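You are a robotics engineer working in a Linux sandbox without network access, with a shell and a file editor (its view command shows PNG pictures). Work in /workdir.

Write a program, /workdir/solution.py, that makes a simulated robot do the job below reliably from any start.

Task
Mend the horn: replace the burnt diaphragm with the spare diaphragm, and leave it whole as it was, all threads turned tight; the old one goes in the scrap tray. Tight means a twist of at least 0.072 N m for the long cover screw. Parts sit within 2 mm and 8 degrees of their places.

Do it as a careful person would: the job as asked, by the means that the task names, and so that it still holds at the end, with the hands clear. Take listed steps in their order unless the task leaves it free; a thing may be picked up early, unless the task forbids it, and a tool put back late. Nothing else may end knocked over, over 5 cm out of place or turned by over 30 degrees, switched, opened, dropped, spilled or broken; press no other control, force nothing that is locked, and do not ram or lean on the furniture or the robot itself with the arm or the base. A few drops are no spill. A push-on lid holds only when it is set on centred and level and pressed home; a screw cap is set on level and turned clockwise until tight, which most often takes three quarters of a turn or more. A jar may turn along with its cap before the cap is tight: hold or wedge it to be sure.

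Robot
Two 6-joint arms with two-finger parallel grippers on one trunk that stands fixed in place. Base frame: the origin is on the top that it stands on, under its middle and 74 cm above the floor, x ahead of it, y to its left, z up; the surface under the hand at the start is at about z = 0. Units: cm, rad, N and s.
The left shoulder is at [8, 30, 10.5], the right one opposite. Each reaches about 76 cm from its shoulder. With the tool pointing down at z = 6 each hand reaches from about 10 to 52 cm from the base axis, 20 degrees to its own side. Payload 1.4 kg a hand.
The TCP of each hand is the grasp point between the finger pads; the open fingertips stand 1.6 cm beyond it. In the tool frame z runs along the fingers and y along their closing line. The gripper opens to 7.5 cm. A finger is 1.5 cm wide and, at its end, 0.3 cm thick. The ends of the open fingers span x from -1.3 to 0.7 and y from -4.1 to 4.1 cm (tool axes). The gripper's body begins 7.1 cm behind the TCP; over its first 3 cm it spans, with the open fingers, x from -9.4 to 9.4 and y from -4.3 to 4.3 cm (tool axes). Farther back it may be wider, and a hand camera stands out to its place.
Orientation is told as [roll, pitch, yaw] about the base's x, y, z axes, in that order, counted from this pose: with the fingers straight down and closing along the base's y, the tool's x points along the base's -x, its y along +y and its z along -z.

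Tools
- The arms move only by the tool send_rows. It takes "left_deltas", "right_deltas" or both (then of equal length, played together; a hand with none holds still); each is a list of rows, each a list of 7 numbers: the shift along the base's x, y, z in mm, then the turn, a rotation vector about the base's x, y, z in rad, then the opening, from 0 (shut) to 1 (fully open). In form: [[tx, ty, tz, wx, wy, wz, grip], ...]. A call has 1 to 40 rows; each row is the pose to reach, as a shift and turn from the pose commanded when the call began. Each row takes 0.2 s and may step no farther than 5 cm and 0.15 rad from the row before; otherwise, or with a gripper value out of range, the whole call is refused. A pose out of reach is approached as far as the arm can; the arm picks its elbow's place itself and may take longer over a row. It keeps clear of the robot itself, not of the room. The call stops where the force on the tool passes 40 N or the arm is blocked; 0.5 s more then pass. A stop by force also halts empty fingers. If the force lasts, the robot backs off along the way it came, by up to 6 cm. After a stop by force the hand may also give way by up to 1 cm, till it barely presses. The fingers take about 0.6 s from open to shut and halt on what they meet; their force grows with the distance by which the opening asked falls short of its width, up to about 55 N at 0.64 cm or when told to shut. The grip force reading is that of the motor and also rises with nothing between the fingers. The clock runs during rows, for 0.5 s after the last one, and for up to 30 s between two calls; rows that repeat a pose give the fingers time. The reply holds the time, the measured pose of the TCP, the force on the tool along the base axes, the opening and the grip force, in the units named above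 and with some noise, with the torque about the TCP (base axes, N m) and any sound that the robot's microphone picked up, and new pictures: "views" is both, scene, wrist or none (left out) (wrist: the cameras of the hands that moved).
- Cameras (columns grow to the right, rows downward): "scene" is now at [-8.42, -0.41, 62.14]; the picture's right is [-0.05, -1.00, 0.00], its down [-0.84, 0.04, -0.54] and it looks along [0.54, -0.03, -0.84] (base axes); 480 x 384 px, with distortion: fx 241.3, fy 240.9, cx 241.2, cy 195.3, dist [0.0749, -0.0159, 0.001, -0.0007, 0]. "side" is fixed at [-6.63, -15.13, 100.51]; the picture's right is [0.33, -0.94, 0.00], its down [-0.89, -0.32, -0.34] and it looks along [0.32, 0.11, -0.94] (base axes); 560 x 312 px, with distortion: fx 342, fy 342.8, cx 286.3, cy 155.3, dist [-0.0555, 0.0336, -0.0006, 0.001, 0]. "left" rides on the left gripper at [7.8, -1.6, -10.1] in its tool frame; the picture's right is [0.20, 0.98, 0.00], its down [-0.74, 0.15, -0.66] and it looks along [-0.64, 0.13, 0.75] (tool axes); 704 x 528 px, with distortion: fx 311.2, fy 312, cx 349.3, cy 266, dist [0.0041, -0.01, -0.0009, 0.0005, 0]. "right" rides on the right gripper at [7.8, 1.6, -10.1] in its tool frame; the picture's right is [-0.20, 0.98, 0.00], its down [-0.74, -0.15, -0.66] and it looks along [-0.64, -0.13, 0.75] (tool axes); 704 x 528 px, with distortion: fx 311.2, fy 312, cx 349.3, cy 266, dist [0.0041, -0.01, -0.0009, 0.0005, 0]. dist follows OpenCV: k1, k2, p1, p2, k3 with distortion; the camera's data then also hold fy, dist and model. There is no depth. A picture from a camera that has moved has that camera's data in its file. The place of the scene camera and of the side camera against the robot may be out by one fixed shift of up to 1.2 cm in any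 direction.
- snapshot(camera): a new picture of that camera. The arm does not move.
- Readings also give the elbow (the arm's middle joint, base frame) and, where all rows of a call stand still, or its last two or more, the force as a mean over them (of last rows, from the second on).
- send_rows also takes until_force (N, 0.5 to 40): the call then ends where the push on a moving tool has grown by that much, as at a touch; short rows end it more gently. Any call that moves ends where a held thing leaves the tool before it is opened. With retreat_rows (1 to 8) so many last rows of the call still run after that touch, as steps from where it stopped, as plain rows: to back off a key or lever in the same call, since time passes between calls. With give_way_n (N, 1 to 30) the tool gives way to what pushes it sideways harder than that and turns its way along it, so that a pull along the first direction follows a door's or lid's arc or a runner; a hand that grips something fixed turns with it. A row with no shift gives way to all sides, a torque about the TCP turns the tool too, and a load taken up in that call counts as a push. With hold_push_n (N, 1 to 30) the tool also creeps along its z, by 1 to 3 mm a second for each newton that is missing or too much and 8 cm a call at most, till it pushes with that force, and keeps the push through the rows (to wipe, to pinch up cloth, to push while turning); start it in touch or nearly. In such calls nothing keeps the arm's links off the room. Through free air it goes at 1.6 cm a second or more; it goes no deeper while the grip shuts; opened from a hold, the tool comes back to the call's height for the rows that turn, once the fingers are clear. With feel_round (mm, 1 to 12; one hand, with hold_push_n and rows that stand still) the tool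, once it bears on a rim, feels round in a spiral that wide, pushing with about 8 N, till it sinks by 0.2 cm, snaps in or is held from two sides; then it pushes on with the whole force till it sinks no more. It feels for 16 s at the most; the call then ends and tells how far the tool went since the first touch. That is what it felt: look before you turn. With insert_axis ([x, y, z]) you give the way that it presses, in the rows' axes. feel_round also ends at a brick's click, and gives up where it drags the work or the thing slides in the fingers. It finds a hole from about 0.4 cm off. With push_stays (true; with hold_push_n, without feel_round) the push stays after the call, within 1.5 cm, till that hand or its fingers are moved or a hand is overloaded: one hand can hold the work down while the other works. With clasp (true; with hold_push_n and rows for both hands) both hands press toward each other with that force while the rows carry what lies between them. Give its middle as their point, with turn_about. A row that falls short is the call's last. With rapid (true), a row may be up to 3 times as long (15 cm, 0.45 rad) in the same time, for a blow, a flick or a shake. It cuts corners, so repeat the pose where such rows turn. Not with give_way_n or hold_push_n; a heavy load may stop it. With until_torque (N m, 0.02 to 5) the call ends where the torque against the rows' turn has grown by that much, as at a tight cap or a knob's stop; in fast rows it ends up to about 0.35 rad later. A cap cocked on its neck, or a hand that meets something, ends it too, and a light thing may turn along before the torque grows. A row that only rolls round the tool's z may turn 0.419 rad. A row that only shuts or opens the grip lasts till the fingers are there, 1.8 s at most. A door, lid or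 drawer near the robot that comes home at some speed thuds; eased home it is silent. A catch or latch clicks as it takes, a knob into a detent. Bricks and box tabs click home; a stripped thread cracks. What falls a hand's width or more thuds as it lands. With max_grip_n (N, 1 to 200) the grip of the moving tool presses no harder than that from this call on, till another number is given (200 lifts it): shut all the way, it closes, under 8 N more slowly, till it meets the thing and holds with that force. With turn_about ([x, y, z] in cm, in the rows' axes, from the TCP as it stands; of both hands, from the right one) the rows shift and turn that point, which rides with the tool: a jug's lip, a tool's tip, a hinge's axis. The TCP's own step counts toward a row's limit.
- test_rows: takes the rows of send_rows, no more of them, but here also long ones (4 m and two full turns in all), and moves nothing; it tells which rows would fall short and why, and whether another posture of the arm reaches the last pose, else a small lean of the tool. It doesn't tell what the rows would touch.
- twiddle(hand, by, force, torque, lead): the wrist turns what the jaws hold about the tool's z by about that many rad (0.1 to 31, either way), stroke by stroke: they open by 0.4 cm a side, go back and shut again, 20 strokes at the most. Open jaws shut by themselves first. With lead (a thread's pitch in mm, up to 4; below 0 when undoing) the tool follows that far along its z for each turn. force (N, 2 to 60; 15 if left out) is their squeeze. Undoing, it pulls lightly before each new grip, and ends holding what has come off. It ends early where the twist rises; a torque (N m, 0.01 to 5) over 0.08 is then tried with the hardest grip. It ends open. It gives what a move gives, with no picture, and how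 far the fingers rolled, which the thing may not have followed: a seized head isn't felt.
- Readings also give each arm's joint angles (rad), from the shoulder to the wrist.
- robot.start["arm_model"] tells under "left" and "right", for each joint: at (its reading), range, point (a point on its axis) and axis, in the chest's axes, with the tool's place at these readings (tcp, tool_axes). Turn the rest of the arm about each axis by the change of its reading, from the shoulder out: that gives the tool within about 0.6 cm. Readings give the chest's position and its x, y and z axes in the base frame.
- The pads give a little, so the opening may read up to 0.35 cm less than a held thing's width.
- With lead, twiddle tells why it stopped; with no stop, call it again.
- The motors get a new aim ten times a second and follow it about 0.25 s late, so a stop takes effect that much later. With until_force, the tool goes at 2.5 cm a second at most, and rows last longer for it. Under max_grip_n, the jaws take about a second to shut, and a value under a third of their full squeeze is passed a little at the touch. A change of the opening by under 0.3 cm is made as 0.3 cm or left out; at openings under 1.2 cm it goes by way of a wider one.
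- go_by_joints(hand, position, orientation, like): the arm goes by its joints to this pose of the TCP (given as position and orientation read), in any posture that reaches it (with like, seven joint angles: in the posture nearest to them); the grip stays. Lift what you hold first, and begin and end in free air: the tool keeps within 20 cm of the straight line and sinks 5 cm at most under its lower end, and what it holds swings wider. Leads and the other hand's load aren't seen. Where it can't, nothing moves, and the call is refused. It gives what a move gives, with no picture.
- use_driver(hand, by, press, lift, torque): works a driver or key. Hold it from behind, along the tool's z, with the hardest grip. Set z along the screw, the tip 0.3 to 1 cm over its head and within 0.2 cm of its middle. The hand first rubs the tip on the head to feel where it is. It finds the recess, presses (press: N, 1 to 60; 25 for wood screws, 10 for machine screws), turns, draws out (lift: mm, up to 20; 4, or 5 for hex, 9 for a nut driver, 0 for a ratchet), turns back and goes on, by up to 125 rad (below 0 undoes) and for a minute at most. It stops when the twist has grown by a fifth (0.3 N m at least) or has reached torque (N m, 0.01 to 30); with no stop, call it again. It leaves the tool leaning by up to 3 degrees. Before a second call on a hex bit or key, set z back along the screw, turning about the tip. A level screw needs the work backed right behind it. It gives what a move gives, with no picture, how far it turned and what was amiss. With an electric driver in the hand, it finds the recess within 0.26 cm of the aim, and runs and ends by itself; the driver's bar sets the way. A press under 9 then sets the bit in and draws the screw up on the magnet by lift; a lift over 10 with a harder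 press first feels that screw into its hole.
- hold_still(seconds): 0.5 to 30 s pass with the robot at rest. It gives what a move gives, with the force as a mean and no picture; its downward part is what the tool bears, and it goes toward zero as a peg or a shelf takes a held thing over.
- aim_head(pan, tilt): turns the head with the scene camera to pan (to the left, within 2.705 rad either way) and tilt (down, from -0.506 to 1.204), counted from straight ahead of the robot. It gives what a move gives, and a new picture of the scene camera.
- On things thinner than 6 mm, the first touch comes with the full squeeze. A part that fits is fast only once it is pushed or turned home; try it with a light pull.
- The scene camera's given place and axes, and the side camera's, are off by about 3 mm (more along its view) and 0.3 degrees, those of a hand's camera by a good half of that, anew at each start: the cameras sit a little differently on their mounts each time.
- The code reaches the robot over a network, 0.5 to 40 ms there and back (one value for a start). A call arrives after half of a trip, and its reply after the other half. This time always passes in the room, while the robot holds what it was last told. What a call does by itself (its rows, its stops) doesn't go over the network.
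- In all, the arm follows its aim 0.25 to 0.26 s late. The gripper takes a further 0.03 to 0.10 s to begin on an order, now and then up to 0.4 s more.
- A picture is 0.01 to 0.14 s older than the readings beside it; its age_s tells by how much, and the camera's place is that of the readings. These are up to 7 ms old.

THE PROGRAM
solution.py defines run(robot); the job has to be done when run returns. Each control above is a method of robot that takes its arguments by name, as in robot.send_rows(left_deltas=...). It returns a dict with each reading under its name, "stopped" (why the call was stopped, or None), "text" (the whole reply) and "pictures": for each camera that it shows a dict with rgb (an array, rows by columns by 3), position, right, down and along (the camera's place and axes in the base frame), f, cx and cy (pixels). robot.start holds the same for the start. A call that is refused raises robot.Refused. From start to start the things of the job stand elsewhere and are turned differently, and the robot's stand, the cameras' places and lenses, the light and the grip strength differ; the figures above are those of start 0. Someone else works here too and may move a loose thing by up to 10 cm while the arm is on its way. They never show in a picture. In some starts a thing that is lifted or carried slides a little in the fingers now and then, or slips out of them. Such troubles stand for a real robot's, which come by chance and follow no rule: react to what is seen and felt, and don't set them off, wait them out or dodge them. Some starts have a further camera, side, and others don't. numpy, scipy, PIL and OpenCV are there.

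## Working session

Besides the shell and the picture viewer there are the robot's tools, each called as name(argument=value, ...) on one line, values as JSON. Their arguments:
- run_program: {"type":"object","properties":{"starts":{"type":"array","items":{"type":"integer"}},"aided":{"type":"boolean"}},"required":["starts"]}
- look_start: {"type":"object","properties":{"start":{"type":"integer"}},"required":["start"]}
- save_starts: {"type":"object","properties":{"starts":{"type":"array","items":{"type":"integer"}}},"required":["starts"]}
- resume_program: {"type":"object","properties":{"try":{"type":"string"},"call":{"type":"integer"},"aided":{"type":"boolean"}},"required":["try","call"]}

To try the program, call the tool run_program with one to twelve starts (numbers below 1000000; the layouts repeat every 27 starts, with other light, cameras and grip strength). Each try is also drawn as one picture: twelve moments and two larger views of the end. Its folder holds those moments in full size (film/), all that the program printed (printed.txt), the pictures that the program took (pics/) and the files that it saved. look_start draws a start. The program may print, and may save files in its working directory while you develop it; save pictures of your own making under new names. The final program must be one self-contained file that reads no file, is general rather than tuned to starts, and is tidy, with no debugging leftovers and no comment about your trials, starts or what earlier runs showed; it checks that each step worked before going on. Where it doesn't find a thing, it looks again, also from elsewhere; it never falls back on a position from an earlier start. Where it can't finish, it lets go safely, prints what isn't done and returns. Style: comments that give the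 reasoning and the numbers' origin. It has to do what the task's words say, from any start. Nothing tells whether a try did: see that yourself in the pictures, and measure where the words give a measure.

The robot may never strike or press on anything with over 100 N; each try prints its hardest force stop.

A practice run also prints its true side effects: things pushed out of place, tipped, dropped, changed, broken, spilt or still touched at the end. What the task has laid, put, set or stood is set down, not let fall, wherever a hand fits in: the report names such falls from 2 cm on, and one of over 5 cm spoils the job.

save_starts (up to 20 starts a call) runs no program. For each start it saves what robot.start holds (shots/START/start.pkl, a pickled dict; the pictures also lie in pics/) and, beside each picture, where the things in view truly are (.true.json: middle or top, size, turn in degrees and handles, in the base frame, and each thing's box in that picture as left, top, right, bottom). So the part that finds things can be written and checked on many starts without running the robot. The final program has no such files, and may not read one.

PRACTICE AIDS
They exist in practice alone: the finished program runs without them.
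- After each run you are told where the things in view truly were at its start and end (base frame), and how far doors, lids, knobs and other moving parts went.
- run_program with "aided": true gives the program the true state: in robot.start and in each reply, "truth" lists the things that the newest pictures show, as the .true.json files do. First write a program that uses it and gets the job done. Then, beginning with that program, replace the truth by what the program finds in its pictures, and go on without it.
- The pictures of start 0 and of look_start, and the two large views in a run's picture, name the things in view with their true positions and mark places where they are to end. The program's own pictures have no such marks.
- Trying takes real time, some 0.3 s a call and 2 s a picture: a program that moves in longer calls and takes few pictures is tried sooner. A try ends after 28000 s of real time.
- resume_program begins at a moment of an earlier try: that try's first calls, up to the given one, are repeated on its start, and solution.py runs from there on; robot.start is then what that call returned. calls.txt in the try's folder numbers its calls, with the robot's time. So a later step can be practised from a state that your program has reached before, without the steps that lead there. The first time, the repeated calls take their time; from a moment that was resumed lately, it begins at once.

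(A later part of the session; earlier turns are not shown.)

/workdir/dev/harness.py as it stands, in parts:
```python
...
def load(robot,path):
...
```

run_program(starts=[357,358,359,360,361,362,363,364,365,366,367,368], aided=false)

```text
start 357: the program ran to its end; ended at 929 s after 615 calls; force stops 0; side effects: none; picture: runs/096_start357/film.png
truly, at the start (base frame, cm): spare diaphragm middle [25.5, -8.3, 0.8], turned 79.0 degrees; blue driver cover middle [38.2, -10.0, 9.8], turned -90.0 degrees; long cover screw middle [41.9, -10.0, 9.0], turned -90.0 degrees; long cover screw middle [35.8, -13.6, 9.0], turned -90.0 degrees; scrap top [38.8, 18.0, 0.4], turned -90.0 degrees; speaker horn middle [37.8, -10.0, 4.2], turned -90.0 degrees; way bar (green end pushed in: it drives in; red: o middle [42.6, -36.1, 10.8], slid to -0.5 (shut -0.5, open 0.5); scrap tray middle [38.8, 18.0, 1.5], turned -90.0 degrees; electric cross screwdriver middle [42.8, -36.5, 15.9], turned 26.0 degrees; cross screwdriver middle [50.3, -33.0, 10.1], turned 26.0 degrees; electric cross screwdriver shaft middle [42.8, -36.6, 5.5], turned to 0.1 degrees (shut 0.0, open 360.0); pink packing pad middle [28.3, -28.0, 0.4], turned -90.0 degrees; tool block middle [46.6, -34.8, 3.5], turned 26.0 degrees; spirit bottle middle [23.3, -38.0, 4.1], turned -91.0 degrees; screw block middle [26.8, 6.0, 1.3], turned -90.0 degrees; leaflet middle [66.8, -1.6, 13.3], turned -91.0 degrees
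truly, at the end (base frame, cm): spare diaphragm middle [37.7, -10.1, 8.6], turned -92.0 degrees; blue driver cover middle [38.2, -10.0, 9.8], turned -91.0 degrees; long cover screw middle [41.8, -10.0, 9.0], turned -116.0 degrees; long cover screw middle [35.7, -6.4, 9.0], turned 151.0 degrees; long cover screw middle [35.6, -13.5, 9.0], turned 41.0 degrees; burnt diaphragm middle [38.5, 18.5, 1.2], turned -57.0 degrees; scrap top [38.8, 18.0, 0.4], turned -90.0 degrees; electric cross screwdriver middle [42.8, -37.0, 15.9], turned 26.0 degrees; spirit bottle middle [23.3, -38.0, 4.1], turned -91.0 degrees; way bar (green end pushed in: it drives in; red: o middle [43.0, -37.3, 10.8], slid to 0.5 (shut -0.5, open 0.5); pink packing pad middle [28.3, -28.0, 0.4], turned -90.0 degrees; electric cross screwdriver shaft middle [42.8, -36.7, 5.5], turned to 8567.1 degrees (shut 0.0, open 360.0); cross screwdriver middle [50.3, -33.0, 10.1], turned 26.0 degrees; scrap tray middle [38.8, 18.0, 1.5], turned -90.0 degrees; tool block middle [46.6, -34.8, 3.5], turned 26.0 degrees; speaker horn middle [37.7, -10.0, 4.2], turned -90.0 degrees
truly, parts that move: way bar (green end pushed in: it drives in; red: o slides from -5 (shut) to 5 (open) mm: -5 at the start, -5 to 5 on the way, 5 at the end; electric cross screwdriver shaft turns from 0 (shut) to 360 (open) degrees: 0.1 at the start, 0.1 to 14454.3 on the way, 8567.1 at the end

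start 358: the program ran to its end; ended at 739 s after 467 calls; force stops 0; side effects: none; picture: runs/096_start358/film.png
truly, at the start (base frame, cm): spare diaphragm middle [21.9, -14.8, 1.3], turned -164.0 degrees; blue driver cover middle [38.2, -10.0, 9.8], turned -90.0 degrees; scrap top [38.8, 18.0, 0.4], turned -90.0 degrees; electric cross screwdriver middle [44.3, -40.4, 15.9], turned 1.0 degrees; electric cross screwdriver shaft middle [44.2, -40.5, 5.5], turned to 0.1 degrees (shut 0.0, open 360.0); scrap tray middle [38.8, 18.0, 1.5], turned -90.0 degrees; tool block middle [48.5, -40.5, 3.5], turned 1.0 degrees; cross screwdriver middle [52.6, -40.4, 10.1], turned 1.0 degrees; spirit bottle middle [23.3, -38.0, 4.1], turned -91.0 degrees; speaker horn middle [37.8, -10.0, 4.2], turned -90.0 degrees; pink packing pad middle [19.3, -20.4, 0.4], turned -83.0 degrees; leaflet middle [62.8, -12.4, 13.3], turned -99.0 degrees; screw block middle [26.8, 6.0, 1.3], turned -90.0 degrees
truly, at the end (base frame, cm): spare diaphragm middle [37.7, -10.0, 8.6], turned -89.0 degrees; blue driver cover middle [38.1, -10.1, 9.8], turned -90.0 degrees; long cover screw middle [41.8, -10.1, 9.0], turned 16.0 degrees; long cover screw middle [35.7, -6.5, 9.0], turned -26.0 degrees; long cover screw middle [35.6, -13.6, 9.0], turned -167.0 degrees; burnt diaphragm middle [38.9, 17.9, 1.2], turned -58.0 degrees; scrap top [38.9, 18.0, 0.4], turned -90.0 degrees; spirit bottle middle [23.3, -38.0, 4.1], turned -91.0 degrees; electric cross screwdriver middle [44.4, -40.6, 15.9], turned 1.0 degrees; way bar (green end pushed in: it drives in; red: o middle [44.3, -41.1, 10.8], slid to 0.5 (shut -0.5, open 0.5); pink packing pad middle [19.3, -20.3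, 0.4], turned -82.0 degrees; electric cross screwdriver shaft middle [44.2, -40.6, 5.5], turned to 8749.4 degrees (shut 0.0, open 360.0); scrap tray middle [38.9, 18.0, 1.5], turned -90.0 degrees; cross screwdriver middle [52.5, -40.4, 10.1], turned 1.0 degrees; speaker horn middle [37.7, -10.0, 4.2], turned -90.0 degrees; tool block middle [48.4, -40.5, 3.5], turned 1.0 degrees
truly, parts that move: electric cross screwdriver shaft turns from 0 (shut) to 360 (open) degrees: 0.1 at the start, 0.1 to 14644 on the way, 8749.4 at the end; way bar (green end pushed in: it drives in; red: o slides from -5 (shut) to 5 (open) mm: -5 at the start, -5 to 5 on the way, 5 at the end

start 359: the program ran to its end; ended at 966 s after 644 calls; force stops 0; side effects: none; picture: runs/096_start359/film.png
truly, at the start (base frame, cm): spare diaphragm middle [13.0, -17.1, 0.8], turned 150.0 degrees; blue driver cover middle [33.2, -10.0, 9.8], turned -90.0 degrees; long cover screw middle [36.9, -10.0, 9.0], turned -90.0 degrees; scrap top [33.8, 18.0, 0.4], turned -90.0 degrees; way bar (green end pushed in: it drives in; red: o middle [38.1, -37.8, 10.8], slid to -0.5 (shut -0.5, open 0.5); speaker horn middle [32.8, -10.0, 4.2], turned -90.0 degrees; scrap tray middle [33.8, 18.0, 1.5], turned -90.0 degrees; electric cross screwdriver middle [38.1, -38.2, 15.9], turned -3.0 degrees; electric cross screwdriver shaft middle [38.0, -38.3, 5.5], turned to 0.1 degrees (shut 0.0, open 360.0); cross screwdriver middle [46.3, -38.9, 10.1], turned -3.0 degrees; tool block middle [42.2, -38.6, 3.5], turned -3.0 degrees; pink packing pad middle [23.3, -28.0, 0.4], turned -90.0 degrees; leaflet middle [56.2, -8.6, 13.3], turned -96.0 degrees; screw block middle [21.8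, 6.0, 1.3], turned -90.0 degrees
truly, at the end (base frame, cm): spare diaphragm middle [32.8, -10.0, 8.6], turned -91.0 degrees; blue driver cover middle [33.2, -10.0, 9.8], turned -90.0 degrees; long cover screw middle [36.8, -10.1, 9.0], turned 166.0 degrees; long cover screw middle [30.7, -6.5, 9.0], turned 112.0 degrees; long cover screw middle [30.6, -13.6, 9.0], turned -129.0 degrees; burnt diaphragm middle [33.8, 18.4, 1.2], turned -56.0 degrees; scrap top [33.8, 18.0, 0.4], turned -90.0 degrees; electric cross screwdriver middle [38.0, -38.7, 15.9], turned -4.0 degrees; way bar (green end pushed in: it drives in; red: o middle [37.9, -39.0, 10.8], slid to 0.5 (shut -0.5, open 0.5); spirit bottle middle [18.3, -38.0, 4.1], turned -91.0 degrees; pink packing pad middle [23.3, -28.0, 0.4], turned -90.0 degrees; electric cross screwdriver shaft middle [38.0, -38.4, 5.5], turned to 8340.9 degrees (shut 0.0, open 360.0); cross screwdriver middle [46.3, -38.9, 10.1], turned -3.0 degrees; scrap tray middle [33.8, 18.0, 1.5], turned -90.0 degrees; tool block middle [42.2, -38.6, 3.5], turned -3.0 degrees; speaker horn middle [32.7, -10.0, 4.2], turned -91.0 degrees
truly, parts that move: way bar (green end pushed in: it drives in; red: o slides from -5 (shut) to 5 (open) mm: -5 at the start, -5 to 5 on the way, 5 at the end; electric cross screwdriver shaft turns from 0 (shut) to 360 (open) degrees: 0.1 at the start, 0.1 to 14236.1 on the way, 8340.9 at the end

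start 360: the program ran to its end; ended at 927 s after 590 calls; force stops 0; side effects: none; picture: runs/096_start360/film.png
truly, at the start (base frame, cm): spare diaphragm middle [40.1, -13.5, 0.8], turned -74.0 degrees; blue driver cover middle [28.2, -10.0, 9.8], turned -90.0 degrees; scrap top [28.8, 18.0, 0.4], turned -90.0 degrees; cross screwdriver middle [32.8, -46.6, 10.1], turned -29.0 degrees; scrap tray middle [28.8, 18.0, 1.5], turned -90.0 degrees; electric cross screwdriver middle [25.7, -42.5, 15.9], turned -29.0 degrees; tool block middle [29.2, -44.6, 3.5], turned -29.0 degrees; leaflet middle [57.0, -12.4, 13.3], turned -87.0 degrees; speaker horn middle [27.8, -10.0, 4.2], turned -90.0 degrees; pink packing pad middle [18.3, -28.0, 0.4], turned -90.0 degrees; screw block middle [16.8, 6.0, 1.3], turned -90.0 degrees
truly, at the end (base frame, cm): spare diaphragm middle [27.7, -10.0, 8.6], turned -90.0 degrees; blue driver cover middle [28.1, -10.1, 9.8], turned -90.0 degrees; long cover screw middle [31.8, -10.1, 9.0], turned 119.0 degrees; long cover screw middle [25.7, -6.5, 9.0], turned 27.0 degrees; burnt diaphragm middle [29.3, 17.4, 1.2], turned -57.0 degrees; scrap top [29.0, 17.9, 0.4], turned -90.0 degrees; electric cross screwdriver middle [25.6, -42.9, 15.9], turned -28.0 degrees; way bar (green end pushed in: it drives in; red: o middle [25.3, -43.2, 10.8], slid to 0.5 (shut -0.5, open 0.5); cross screwdriver middle [32.8, -46.6, 10.1], turned -29.0 degrees; electric cross screwdriver shaft middle [25.5, -42.6, 5.5], turned to 6540.6 degrees (shut 0.0, open 360.0); spirit bottle middle [13.3, -38.0, 4.1], turned -91.0 degrees; pink packing pad middle [18.3, -28.0, 0.4], turned -90.0 degrees; tool block middle [29.2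, -44.6, 3.5], turned -29.0 degrees; scrap tray middle [29.0, 17.9, 1.5], turned -90.0 degrees; speaker horn middle [27.7, -10.0, 4.2], turned -91.0 degrees; screw block middle [16.8, 6.0, 1.3], turned -90.0 degrees
truly, parts that move: way bar (green end pushed in: it drives in; red: o slides from -5 (shut) to 5 (open) mm: -5 at the start, -5 to 5 on the way, 5 at the end; electric cross screwdriver shaft turns from 0 (shut) to 360 (open) degrees: 0.1 at the start, 0.1 to 12421.1 on the way, 6540.6 at the end

start 361: the program ran to its end; ended at 932 s after 593 calls; force stops 0; side effects: none; picture: runs/096_start361/film.png
truly, at the start (base frame, cm): spare diaphragm middle [47.8, -8.3, 0.8], turned 86.0 degrees; blue driver cover middle [33.2, -15.0, 9.8], turned -90.0 degrees; long cover screw middle [36.9, -15.0, 9.0], turned -90.0 degrees; scrap top [33.8, 13.0, 0.4], turned -90.0 degrees; speaker horn middle [32.8, -15.0, 4.2], turned -90.0 degrees; cross screwdriver middle [45.6, -37.6, 10.1], turned 15.0 degrees; way bar (green end pushed in: it drives in; red: o middle [37.5, -39.2, 10.8], slid to -0.5 (shut -0.5, open 0.5); electric cross screwdriver middle [37.6, -39.7, 15.9], turned 15.0 degrees; tool block middle [41.7, -38.7, 3.5], turned 15.0 degrees; electric cross screwdriver shaft middle [37.6, -39.8, 5.5], turned to 0.1 degrees (shut 0.0, open 360.0); scrap tray middle [33.8, 13.0, 1.5], turned -90.0 degrees; pink packing pad middle [23.3, -33.0, 0.4], turned -90.0 degrees; leaflet middle [63.2, -15.0, 13.3], turned -90.0 degrees; spirit bottle middle [18.3, -43.0, 4.1], turned -91.0 degrees; screw block middle [21.8, 1.0, 1.3], turned -90.0 degrees
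truly, at the end (base frame, cm): spare diaphragm middle [32.1, -15.3, 8.6], turned -98.0 degrees; blue driver cover middle [32.5, -15.4, 9.8], turned -98.0 degrees; long cover screw middle [36.1, -15.9, 9.0], turned -45.0 degrees; long cover screw middle [30.5, -11.5, 9.0], turned 99.0 degrees; burnt diaphragm middle [34.0, 12.9, 1.2], turned -62.0 degrees; scrap top [33.9, 12.9, 0.4], turned -90.0 degrees; electric cross screwdriver middle [37.9, -40.0, 15.9], turned 16.0 degrees; way bar (green end pushed in: it drives in; red: o middle [37.9, -40.4, 10.8], slid to 0.5 (shut -0.5, open 0.5); pink packing pad middle [23.3, -33.0, 0.4], turned -90.0 degrees; spirit bottle middle [18.3, -43.0, 4.1], turned -91.0 degrees; cross screwdriver middle [45.6, -37.6, 10.1], turned 15.0 degrees; electric cross screwdriver shaft middle [37.6, -39.8, 5.5], turned to 8935.0 degrees (shut 0.0, open 360.0); speaker horn middle [32.1, -15.3, 4.2], turned -98.0 degrees; tool block middle [41.7, -38.7, 3.5], turned 15.0 degrees; scrap tray middle [33.9, 12.9, 1.5], turned -90.0 degrees; screw block middle [21.8, 1.0, 1.3], turned -90.0 degrees
truly, parts that move: way bar (green end pushed in: it drives in; red: o slides from -5 (shut) to 5 (open) mm: -5 at the start, -5 to 5 on the way, 5 at the end; electric cross screwdriver shaft turns from 0 (shut) to 360 (open) degrees: 0.1 at the start, 0.1 to 14854.4 on the way, 8935 at the end

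start 362: the program ran to its end; ended at 863 s after 551 calls; force stops 0; side effects: none; picture: runs/096_start362/film.png
truly, at the start (base frame, cm): spare diaphragm middle [20.1, -10.7, 1.6], turned -167.0 degrees; blue driver cover middle [33.2, 5.0, 9.8], turned -90.0 degrees; scrap top [33.8, 33.0, 0.4], turned -90.0 degrees; scrap tray middle [33.8, 33.0, 1.5], turned -90.0 degrees; way bar (green end pushed in: it drives in; red: o middle [40.6, -23.9, 10.8], slid to -0.5 (shut -0.5, open 0.5); electric cross screwdriver middle [40.6, -24.3, 15.9], turned -12.0 degrees; electric cross screwdriver shaft middle [40.5, -24.4, 5.5], turned to 0.1 degrees (shut 0.0, open 360.0); spirit bottle middle [18.3, -23.0, 4.1], turned -91.0 degrees; tool block middle [44.6, -25.3, 3.5], turned -12.0 degrees; cross screwdriver middle [48.6, -26.2, 10.1], turned -12.0 degrees; screw block middle [21.8, 21.0, 1.3], turned -90.0 degrees; leaflet middle [57.8, 13.8, 13.3], turned -83.0 degrees; speaker horn middle [32.8, 5.0, 4.2], turned -90.0 degrees; pink packing pad middle [17.5, -12.4, 0.4], turned -121.0 degrees
truly, at the end (base frame, cm): spare diaphragm middle [32.8, 5.0, 8.6], turned -90.0 degrees; blue driver cover middle [33.2, 4.9, 9.8], turned -90.0 degrees; long cover screw middle [36.9, 5.0, 9.0], turned 34.0 degrees; long cover screw middle [30.7, 8.5, 9.0], turned -128.0 degrees; long cover screw middle [30.7, 1.4, 9.0], turned 26.0 degrees; burnt diaphragm middle [33.7, 33.3, 1.2], turned -31.0 degrees; scrap top [33.8, 33.0, 0.4], turned -90.0 degrees; electric cross screwdriver middle [40.6, -24.5, 15.9], turned -12.0 degrees; way bar (green end pushed in: it drives in; red: o middle [40.5, -25.0, 10.9], slid to 0.5 (shut -0.5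, open 0.5); spirit bottle middle [18.3, -23.0, 4.1], turned -91.0 degrees; screw block middle [21.8, 21.0, 1.3], turned -90.0 degrees; electric cross screwdriver shaft middle [40.5, -24.5, 5.5], turned to 8177.7 degrees (shut 0.0, open 360.0); scrap tray middle [33.8, 33.0, 1.5], turned -90.0 degrees; cross screwdriver middle [48.6, -26.2, 10.1], turned -12.0 degrees; tool block middle [44.6, -25.3, 3.5], turned -12.0 degrees; pink packing pad middle [17.5, -12.4, 0.4], turned -121.0 degrees
truly, parts that move: way bar (green end pushed in: it drives in; red: o slides from -5 (shut) to 5 (open) mm: -5 at the start, -5 to 5 on the way, 5 at the end; electric cross screwdriver shaft turns from 0 (shut) to 360 (open) degrees: 0.1 at the start, 0.1 to 14078.1 on the way, 8177.7 at the end
the cover slipped out of the left hand; looking for it

start 363: the program ran to its end; ended at 982 s after 644 calls; force stops 0; side effects: none; picture: runs/096_start363/film.png
truly, at the start (base frame, cm): spare diaphragm middle [15.5, 0.4, 0.8], turned 167.0 degrees; blue driver cover middle [33.2, 5.0, 9.8], turned -90.0 degrees; scrap top [33.8, 33.0, 0.4], turned -90.0 degrees; way bar (green end pushed in: it drives in; red: o middle [37.8, -27.3, 10.8], slid to -0.5 (shut -0.5, open 0.5); scrap tray middle [33.8, 33.0, 1.5], turned -90.0 degrees; electric cross screwdriver middle [37.8, -27.7, 15.9], turned -16.0 degrees; tool block middle [41.6, -29.2, 3.5], turned -19.0 degrees; cross screwdriver middle [45.7, -30.6, 10.1], turned -19.0 degrees; spirit bottle middle [18.3, -23.0, 4.1], turned -91.0 degrees; screw block middle [21.8, 21.0, 1.3], turned -90.0 degrees; speaker horn middle [32.8, 5.0, 4.2], turned -90.0 degrees; pink packing pad middle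 [23.3, -13.0, 0.4], turned -90.0 degrees; leaflet middle [56.9, 3.8, 13.3], turned -105.0 degrees
truly, at the end (base frame, cm): spare diaphragm middle [32.8, 5.0, 8.6], turned -90.0 degrees; blue driver cover middle [33.3, 5.0, 9.8], turned -89.0 degrees; long cover screw middle [36.9, 5.0, 9.0], turned 124.0 degrees; long cover screw middle [30.7, 8.5, 9.0], turned 69.0 degrees; long cover screw middle [30.7, 1.4, 9.0], turned -162.0 degrees; burnt diaphragm middle [34.4, 33.5, 1.2], turned -31.0 degrees; scrap top [33.8, 33.0, 0.4], turned -90.0 degrees; electric cross screwdriver middle [37.7, -27.9, 15.9], turned -15.0 degrees; way bar (green end pushed in: it drives in; red: o middle [37.5, -28.4, 10.8], slid to 0.5 (shut -0.5, open 0.5); spirit bottle middle [18.3, -23.0, 4.1], turned -91.0 degrees; electric cross screwdriver shaft middle [37.6, -27.8, 5.5], turned to 9272.9 degrees (shut 0.0, open 360.0); cross screwdriver middle [45.7, -30.6, 10.1], turned -19.0 degrees; screw block middle [21.8, 21.0, 1.3], turned -90.0 degrees; scrap tray middle [33.8, 33.0, 1.5], turned -90.0 degrees; tool block middle [41.6, -29.2, 3.5], turned -19.0 degrees; pink packing pad middle [23.3, -13.0, 0.4], turned -90.0 degrees
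truly, parts that move: way bar (green end pushed in: it drives in; red: o slides from -5 (shut) to 5 (open) mm: -5 at the start, -5 to 5 on the way, 5 at the end; electric cross screwdriver shaft turns from 0 (shut) to 360 (open) degrees: 0.1 at the start, 0.1 to 15166.3 on the way, 9272.9 at the end

start 364: the program ran to its end; ended at 793 s after 493 calls; force stops 0; side effects: none; picture: runs/096_start364/film.png
truly, at the start (base frame, cm): spare diaphragm middle [44.2, 11.7, 0.8], turned -68.0 degrees; blue driver cover middle [33.2, 5.0, 9.8], turned -90.0 degrees; scrap top [33.8, 33.0, 0.4], turned -90.0 degrees; scrap tray middle [33.8, 33.0, 1.5], turned -90.0 degrees; way bar (green end pushed in: it drives in; red: o middle [37.5, -20.2, 10.8], slid to -0.5 (shut -0.5, open 0.5); electric cross screwdriver middle [37.3, -20.7, 15.9], turned -31.0 degrees; cross screwdriver middle [44.4, -25.0, 10.1], turned -31.0 degrees; electric cross screwdriver shaft middle [37.2, -20.7, 5.5], turned to 0.1 degrees (shut 0.0, open 360.0); spirit bottle middle [18.3, -23.0, 4.1], turned -91.0 degrees; tool block middle [40.8, -22.9, 3.5], turned -31.0 degrees; screw block middle [21.8, 21.0, 1.3], turned -90.0 degrees; speaker horn middle [32.8, 5.0, 4.2], turned -90.0 degrees; pink packing pad middle [23.3, -13.0, 0.4], turned -90.0 degrees; leaflet middle [60.5, 7.9, 13.3], turned -91.0 degrees
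truly, at the end (base frame, cm): spare diaphragm middle [32.8, 5.0, 8.6], turned -91.0 degrees; blue driver cover middle [33.2, 5.0, 9.8], turned -89.0 degrees; long cover screw middle [30.7, 8.5, 9.0], turned -5.0 degrees; long cover screw middle [30.7, 1.4, 9.0], turned 172.0 degrees; burnt diaphragm middle [33.2, 33.6, 1.2], turned -30.0 degrees; scrap top [33.8, 33.0, 0.4], turned -90.0 degrees; electric cross screwdriver middle [37.5, -20.8, 15.9], turned -30.0 degrees; way bar (green end pushed in: it drives in; red: o middle [37.1, -21.2, 10.9], slid to 0.5 (shut -0.5, open 0.5); spirit bottle middle [18.3, -23.0, 4.1], turned -91.0 degrees; cross screwdriver middle [44.4, -25.0, 10.1], turned -31.0 degrees; electric cross screwdriver shaft middle [37.2, -20.7, 5.5], turned to 8479.3 degrees (shut 0.0, open 360.0); screw block middle [21.8, 21.0, 1.3], turned -90.0 degrees; scrap tray middle [33.8, 33.0, 1.5], turned -90.0 degrees; tool block middle [40.8, -22.9, 3.5], turned -31.0 degrees; pink packing pad middle [23.3, -13.0, 0.4], turned -90.0 degrees; speaker horn middle [32.8, 5.0, 4.2], turned -90.0 degrees
truly, parts that move: way bar (green end pushed in: it drives in; red: o slides from -5 (shut) to 5 (open) mm: -5 at the start, -5 to 5 on the way, 5 at the end; electric cross screwdriver shaft turns from 0 (shut) to 360 (open) degrees: 0.1 at the start, 0.1 to 14283.9 on the way, 8479.3 at the end

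start 365: the program ran to its end; ended at 781 s after 496 calls; force stops 0; side effects: none; picture: runs/096_start365/film.png
truly, at the start (base frame, cm): spare diaphragm middle [34.8, -19.6, 0.8], turned 153.0 degrees; blue driver cover middle [33.2, -5.0, 9.8], turned -90.0 degrees; scrap top [33.8, 23.0, 0.4], turned -90.0 degrees; scrap tray middle [33.8, 23.0, 1.5], turned -90.0 degrees; way bar (green end pushed in: it drives in; red: o middle [38.9, -36.6, 10.8], slid to -0.5 (shut -0.5, open 0.5); electric cross screwdriver middle [38.7, -37.1, 15.9], turned -24.0 degrees; electric cross screwdriver shaft middle [38.6, -37.1, 5.5], turned to 0.1 degrees (shut 0.0, open 360.0); tool block middle [42.4, -38.9, 3.5], turned -24.0 degrees; pink packing pad middle [23.3, -23.0, 0.4], turned -90.0 degrees; cross screwdriver middle [46.2, -40.6, 10.1], turned -24.0 degrees; speaker horn middle [32.8, -5.0, 4.2], turned -90.0 degrees; spirit bottle middle [18.3, -33.0, 4.1], turned -91.0 degrees; screw block middle [21.8, 11.0, 1.3], turned -90.0 degrees; leaflet middle [58.5, -2.3, 13.3], turned -92.0 degrees
truly, at the end (base frame, cm): spare diaphragm middle [32.7, -5.1, 8.6], turned -89.0 degrees; blue driver cover middle [33.1, -5.0, 9.8], turned -90.0 degrees; long cover screw middle [36.8, -5.1, 9.0], turned -86.0 degrees; long cover screw middle [30.7, -1.5, 9.0], turned -31.0 degrees; burnt diaphragm middle [33.7, 23.3, 1.2], turned -50.0 degrees; scrap top [33.8, 23.0, 0.4], turned -90.0 degrees; electric cross screwdriver middle [38.7, -37.2, 15.9], turned -24.0 degrees; way bar (green end pushed in: it drives in; red: o middle [38.4, -37.6, 10.9], slid to 0.5 (shut -0.5, open 0.5); spirit bottle middle [18.3, -33.0, 4.1], turned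 -91.0 degrees; electric cross screwdriver shaft middle [38.6, -37.1, 5.5], turned to 9272.9 degrees (shut 0.0, open 360.0); pink packing pad middle [23.3, -23.0, 0.4], turned -90.0 degrees; scrap tray middle [33.8, 23.0, 1.5], turned -90.0 degrees; cross screwdriver middle [46.2, -40.6, 10.1], turned -24.0 degrees; tool block middle [42.4, -38.9, 3.5], turned -24.0 degrees; screw block middle [21.8, 11.0, 1.3], turned -90.0 degrees; speaker horn middle [32.7, -5.0, 4.2], turned -91.0 degrees
truly, parts that move: way bar (green end pushed in: it drives in; red: o slides from -5 (shut) to 5 (open) mm: -5 at the start, -5 to 5 on the way, 5 at the end; electric cross screwdriver shaft turns from 0 (shut) to 360 (open) degrees: 0.1 at the start, 0.1 to 15133.9 on the way, 9272.9 at the end

start 366: the program ran to its end; ended at 844 s after 525 calls; force stops 0; side effects: none; picture: runs/096_start366/film.png
truly, at the start (base frame, cm): spare diaphragm middle [37.9, -20.8, 0.8], turned -3.0 degrees; blue driver cover middle [33.2, -5.0, 9.8], turned -90.0 degrees; scrap top [33.8, 23.0, 0.4], turned -90.0 degrees; cross screwdriver middle [39.9, -33.8, 10.1], turned 7.0 degrees; scrap tray middle [33.8, 23.0, 1.5], turned -90.0 degrees; way bar (green end pushed in: it drives in; red: o middle [31.6, -34.2, 10.9], slid to -0.5 (shut -0.5, open 0.5); tool block middle [35.8, -34.2, 3.5], turned 7.0 degrees; electric cross screwdriver middle [31.8, -34.6, 15.9], turned 8.0 degrees; electric cross screwdriver shaft middle [31.6, -34.7, 5.5], turned to 0.1 degrees (shut 0.0, open 360.0); pink packing pad middle [23.3, -23.0, 0.4], turned -90.0 degrees; speaker horn middle [32.8, -5.0, 4.2], turned -90.0 degrees; leaflet middle [58.5, -14.3, 13.3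], turned -87.0 degrees; spirit bottle middle [18.3, -33.0, 4.1], turned -91.0 degrees; screw block middle [21.8, 11.0, 1.3], turned -90.0 degrees
truly, at the end (base frame, cm): spare diaphragm middle [32.7, -5.1, 8.6], turned -91.0 degrees; blue driver cover middle [33.2, -5.1, 9.8], turned -91.0 degrees; long cover screw middle [36.8, -5.1, 9.0], turned -4.0 degrees; long cover screw middle [30.7, -1.5, 9.0], turned -130.0 degrees; burnt diaphragm middle [33.8, 23.1, 1.2], turned -51.0 degrees; scrap top [33.8, 23.0, 0.4], turned -90.0 degrees; electric cross screwdriver middle [31.5, -34.9, 15.9], turned 9.0 degrees; way bar (green end pushed in: it drives in; red: o middle [31.6, -35.3, 10.8], slid to 0.5 (shut -0.5, open 0.5); cross screwdriver middle [39.9, -33.8, 10.1], turned 7.0 degrees; electric cross screwdriver shaft middle [31.5, -34.8, 5.5], turned to 8094.8 degrees (shut 0.0, open 360.0); spirit bottle middle [18.3, -33.0, 4.1], turned -91.0 degrees; tool block middle [35.8, -34.2, 3.5], turned 7.0 degrees; pink packing pad middle [23.3, -23.0, 0.4], turned -90.0 degrees; scrap tray middle [33.8, 23.0, 1.5], turned -90.0 degrees; screw block middle [21.8, 11.0, 1.3], turned -90.0 degrees; speaker horn middle [32.7, -5.1, 4.2], turned -91.0 degrees
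truly, parts that move: way bar (green end pushed in: it drives in; red: o slides from -5 (shut) to 5 (open) mm: -5 at the start, -5 to 5 on the way, 5 at the end; electric cross screwdriver shaft turns from 0 (shut) to 360 (open) degrees: 0.1 at the start, 0.1 to 13927.1 on the way, 8094.8 at the end

start 367: the program ran to its end; ended at 823 s after 530 calls; force stops 0; side effects: none; picture: runs/096_start367/film.png
truly, at the start (base frame, cm): spare diaphragm middle [35.8, -28.8, 0.8], turned 104.0 degrees; blue driver cover middle [38.2, -10.0, 9.8], turned -90.0 degrees; scrap top [38.8, 18.0, 0.4], turned -90.0 degrees; scrap tray middle [38.8, 18.0, 1.5], turned -90.0 degrees; pink packing pad middle [28.3, -28.0, 0.4], turned -90.0 degrees; cross screwdriver middle [44.9, -45.7, 10.1], turned 10.0 degrees; way bar (green end pushed in: it drives in; red: o middle [36.6, -46.5, 10.8], slid to -0.5 (shut -0.5, open 0.5); electric cross screwdriver middle [36.7, -47.0, 15.9], turned 10.0 degrees; tool block middle [40.8, -46.4, 3.5], turned 10.0 degrees; electric cross screwdriver shaft middle [36.7, -47.1, 5.5], turned to 0.1 degrees (shut 0.0, open 360.0); spirit bottle middle [23.3, -38.0, 4.1], turned -91.0 degrees; speaker horn middle [37.8, -10.0, 4.2], turned -90.0 degrees; screw block middle [26.8, 6.0, 1.3], turned -90.0 degrees; leaflet middle [65.6, -8.9, 13.3], turned -97.0 degrees
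truly, at the end (base frame, cm): spare diaphragm middle [37.6, -10.0, 8.6], turned -91.0 degrees; blue driver cover middle [38.2, -10.0, 9.8], turned -91.0 degrees; long cover screw middle [41.8, -10.1, 9.0], turned 15.0 degrees; long cover screw middle [35.7, -6.4, 9.0], turned -128.0 degrees; long cover screw middle [35.6, -13.5, 9.0], turned 67.0 degrees; burnt diaphragm middle [39.2, 18.0, 1.2], turned -56.0 degrees; scrap top [38.8, 18.0, 0.4], turned -90.0 degrees; electric cross screwdriver middle [36.6, -47.4, 15.9], turned 11.0 degrees; spirit bottle middle [23.3, -38.0, 4.1], turned -91.0 degrees; pink packing pad middle [28.3, -28.0, 0.4], turned -90.0 degrees; way bar (green end pushed in: it drives in; red: o middle [36.7, -47.8, 10.8], slid to 0.5 (shut -0.5, open 0.5); cross screwdriver middle [44.9, -45.7, 10.1], turned 10.0 degrees; scrap tray middle [38.8, 18.0, 1.5], turned -90.0 degrees; electric cross screwdriver shaft middle [36.6, -47.2, 5.5], turned to 8108.5 degrees (shut 0.0, open 360.0); screw block middle [26.8, 6.0, 1.3], turned -90.0 degrees; tool block middle [40.8, -46.4, 3.5], turned 10.0 degrees
truly, parts that move: way bar (green end pushed in: it drives in; red: o slides from -5 (shut) to 5 (open) mm: -5 at the start, -5 to 5 on the way, 5 at the end; electric cross screwdriver shaft turns from 0 (shut) to 360 (open) degrees: 0.1 at the start, 0.1 to 13991.1 on the way, 8108.5 at the end

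start 368: the program ran to its end; ended at 779 s after 506 calls; force stops 0; side effects: none; picture: runs/096_start368/film.png
truly, at the start (base frame, cm): spare diaphragm middle [37.7, -33.1, 0.8], turned 106.0 degrees; blue driver cover middle [33.2, -15.0, 9.8], turned -90.0 degrees; scrap top [33.8, 13.0, 0.4], turned -90.0 degrees; cross screwdriver middle [42.2, -44.4, 10.1], turned 18.0 degrees; speaker horn middle [32.8, -15.0, 4.2], turned -90.0 degrees; tool block middle [38.3, -45.7, 3.5], turned 18.0 degrees; electric cross screwdriver shaft middle [34.3, -46.9, 5.5], turned to 0.1 degrees (shut 0.0, open 360.0); pink packing pad middle [23.3, -33.0, 0.4], turned -90.0 degrees; scrap tray middle [33.8, 13.0, 1.5], turned -90.0 degrees; leaflet middle [62.2, -20.2, 13.3], turned -89.0 degrees; screw block middle [21.8, 1.0, 1.3], turned -90.0 degrees
truly, at the end (base frame, cm): spare diaphragm middle [32.7, -15.0, 8.6], turned -90.0 degrees; blue driver cover middle [33.1, -15.1, 9.8], turned -90.0 degrees; long cover screw middle [36.8, -15.0, 9.0], turned 172.0 degrees; long cover screw middle [30.7, -11.5, 9.0], turned 141.0 degrees; burnt diaphragm middle [34.2, 13.0, 1.2], turned -61.0 degrees; scrap top [33.9, 12.9, 0.4], turned -90.0 degrees; electric cross screwdriver middle [34.4, -47.2, 15.9], turned 19.0 degrees; way bar (green end pushed in: it drives in; red: o middle [34.5, -47.6, 10.8], slid to 0.5 (shut -0.5, open 0.5); pink packing pad middle [23.3, -33.0, 0.4], turned -90.0 degrees; cross screwdriver middle [42.2, -44.4, 10.1], turned 18.0 degrees; spirit bottle middle [18.3, -43.0, 4.1], turned -91.0 degrees; electric cross screwdriver shaft middle [34.3, -47.0, 5.5], turned to 8379.3 degrees (shut 0.0, open 360.0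); speaker horn middle [32.7, -15.0, 4.2], turned -90.0 degrees; scrap tray middle [33.9, 12.9, 1.5], turned -90.0 degrees; tool block middle [38.3, -45.7, 3.5], turned 18.0 degrees; screw block middle [21.8, 1.0, 1.3], turned -90.0 degrees
truly, parts that move: electric cross screwdriver shaft turns from 0 (shut) to 360 (open) degrees: 0.1 at the start, 0.1 to 14276.5 on the way, 8379.3 at the end; way bar (green end pushed in: it drives in; red: o slides from -5 (shut) to 5 (open) mm: -5 at the start, -5 to 5 on the way, 5 at the end
```

```bash
cd /workdir && cp solution.py solution_096.py && ls runs/096_start360 runs/096_start360/film && ls runs/096_start360/pics | tail -20
```

```text
runs/096_start360:
calls.txt
film
film.png
pics
printed.txt
solution.py

runs/096_start360/film:
00_0s.png
01_42s.png
02_80s.png
03_108s.png
04_152s.png
05_219s.png
06_303s.png
07_431s.png
08_592s.png
09_692s.png
10_811s.png
11_927s.png
588_right.json
588_right.png
590_left.json
590_left.png
594_left.json
594_left.png
600_left.json
600_left.png
605_left.json
605_left.png
614_left.json
614_left.png
619_left.json
619_left.png
623_right.json
623_right.png
624_right.json
624_right.png
627_right.json
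627_right.png
```

View /workdir/runs/096_start360/film.png

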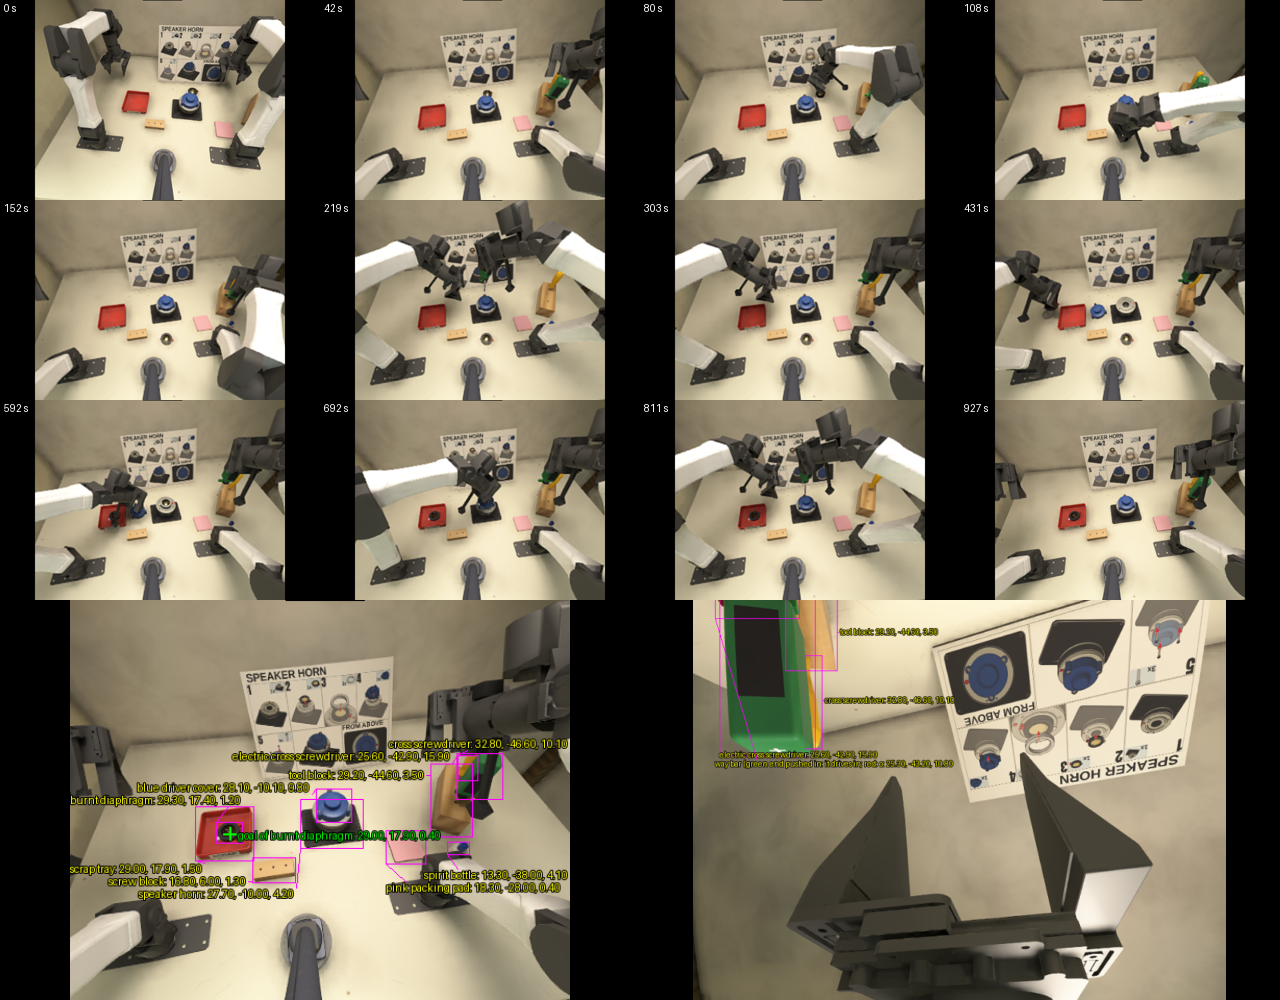

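```bash
cd /workdir && cat > dev/endcrop.py <<'EOF'
import sys, glob, cv2, numpy as np
out=sys.argv[1]; tiles=[]
for run in sys.argv[2:]:
    p=sorted(glob.glob(f'/workdir/runs/{run}/pics/*_left.png'))[-1]
    im=cv2.imread(p); hsv=cv2.cvtColor(im,cv2.COLOR_BGR2HSV)
    m=((hsv[...,0]>100)&(hsv[...,0]<125)&(hsv[...,1]>80)).astype(np.uint8)
    n,l,s,c=cv2.connectedComponentsWithStats(m); k=1+np.argmax(s[1:,4]); x,y=c[k].astype(int)
    im=cv2.copyMakeBorder(im,100,100,100,100,cv2.BORDER_CONSTANT)
    t=cv2.resize(im[y+100-95:y+100+95,x+100-110:x+100+110],None,fx=2,fy=2,interpolation=cv2.INTER_CUBIC)
    cv2.putText(t,run,(5,20),0,.6,(0,0,255),2); tiles.append(t)
while len(tiles)%3: tiles.append(np.zeros_like(tiles[0]))
cv2.imwrite(out,np.vstack([np.hstack(tiles[i:i+3]) for i in range(0,len(tiles),3)]))
EOF
python dev/endcrop.py v/a.png 096_start360 096_start361 096_start364 096_start365 096_start366 096_start368
```

```text
(no output)
```

View /workdir/v/a.png

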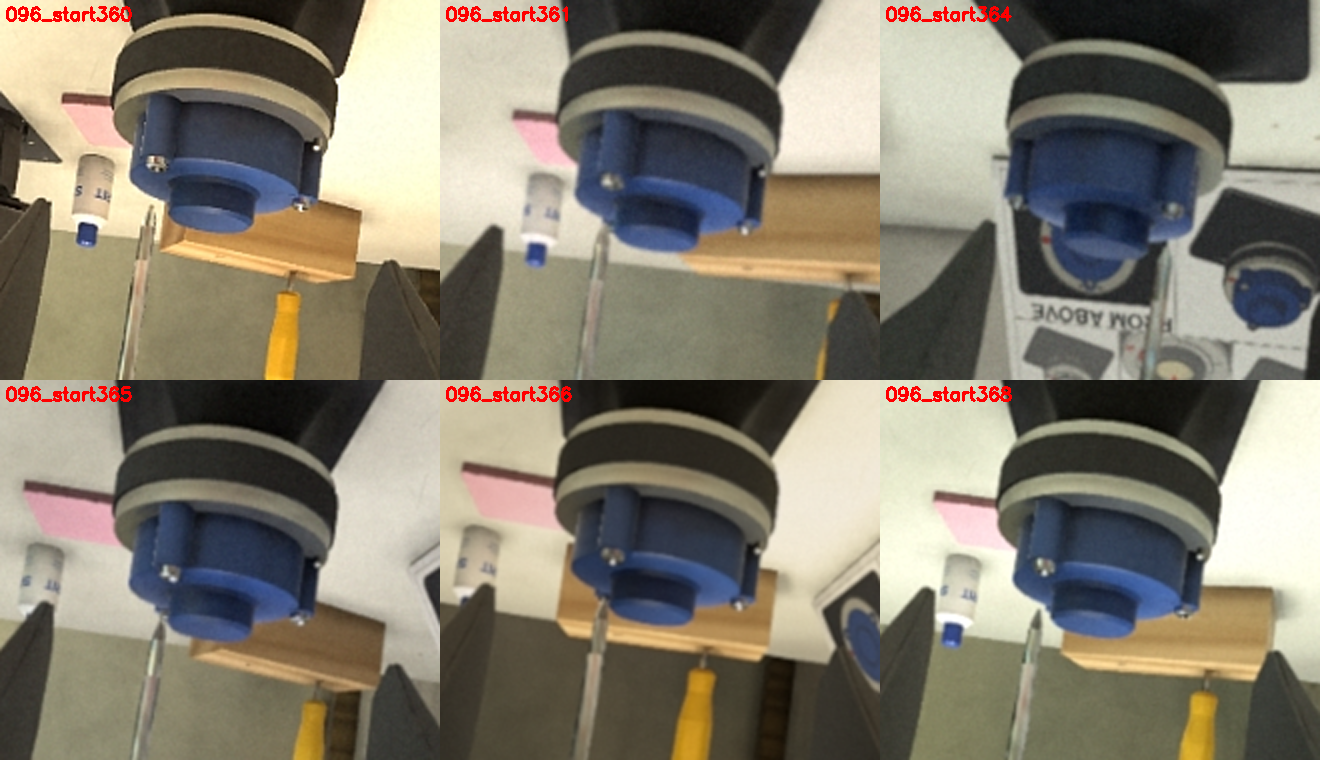

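```bash
cd /workdir && cat > dev/endcrop2.py <<'EOF'
import sys, glob, cv2, json, numpy as np
out=sys.argv[1]; tiles=[]
for run in sys.argv[2:]:
    ps=sorted(glob.glob(f'/workdir/runs/{run}/pics/*_left.png'))
    pos=lambda p: np.array(json.load(open(p[:-3]+'json'))['position'])
    last=pos(ps[-1]); p=next(p for p in ps[::-1] if np.linalg.norm(pos(p)-last)>6)
    im=cv2.imread(p); hsv=cv2.cvtColor(im,cv2.COLOR_BGR2HSV)
    m=((hsv[...,0]>100)&(hsv[...,0]<125)&(hsv[...,1]>80)).astype(np.uint8)
    n,l,s,c=cv2.connectedComponentsWithStats(m); k=1+np.argmax(s[1:,4]); x,y=c[k].astype(int)
    im=cv2.copyMakeBorder(im,110,110,110,110,cv2.BORDER_CONSTANT)
    t=cv2.resize(im[y+110-95:y+110+95,x:x+220],None,fx=2,fy=2,interpolation=cv2.INTER_CUBIC)[::-1,::-1].copy()
    cv2.putText(t,run,(5,20),0,.6,(0,0,255),2); tiles.append(t)
while len(tiles)%3: tiles.append(np.zeros_like(tiles[0]))
cv2.imwrite(out,np.vstack([np.hstack(tiles[i:i+3]) for i in range(0,len(tiles),3)]))
EOF
python dev/endcrop2.py v/a.png 096_start360 096_start361 096_start364 096_start365 096_start366 096_start368; head -5 runs/096_start360/calls.txt | cut -c1-200; grep -c click runs/096_start36*/calls.txt
```

```text
1 1.6 s send_rows
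2 6.2 s send_rows
3 7.3 s send_rows
4 8.5 s send_rows
5 13.0 s send_rows
runs/096_start360/calls.txt:0
runs/096_start361/calls.txt:0
runs/096_start362/calls.txt:0
runs/096_start363/calls.txt:0
runs/096_start364/calls.txt:0
runs/096_start365/calls.txt:0
runs/096_start366/calls.txt:0
runs/096_start367/calls.txt:0
runs/096_start368/calls.txt:0
```

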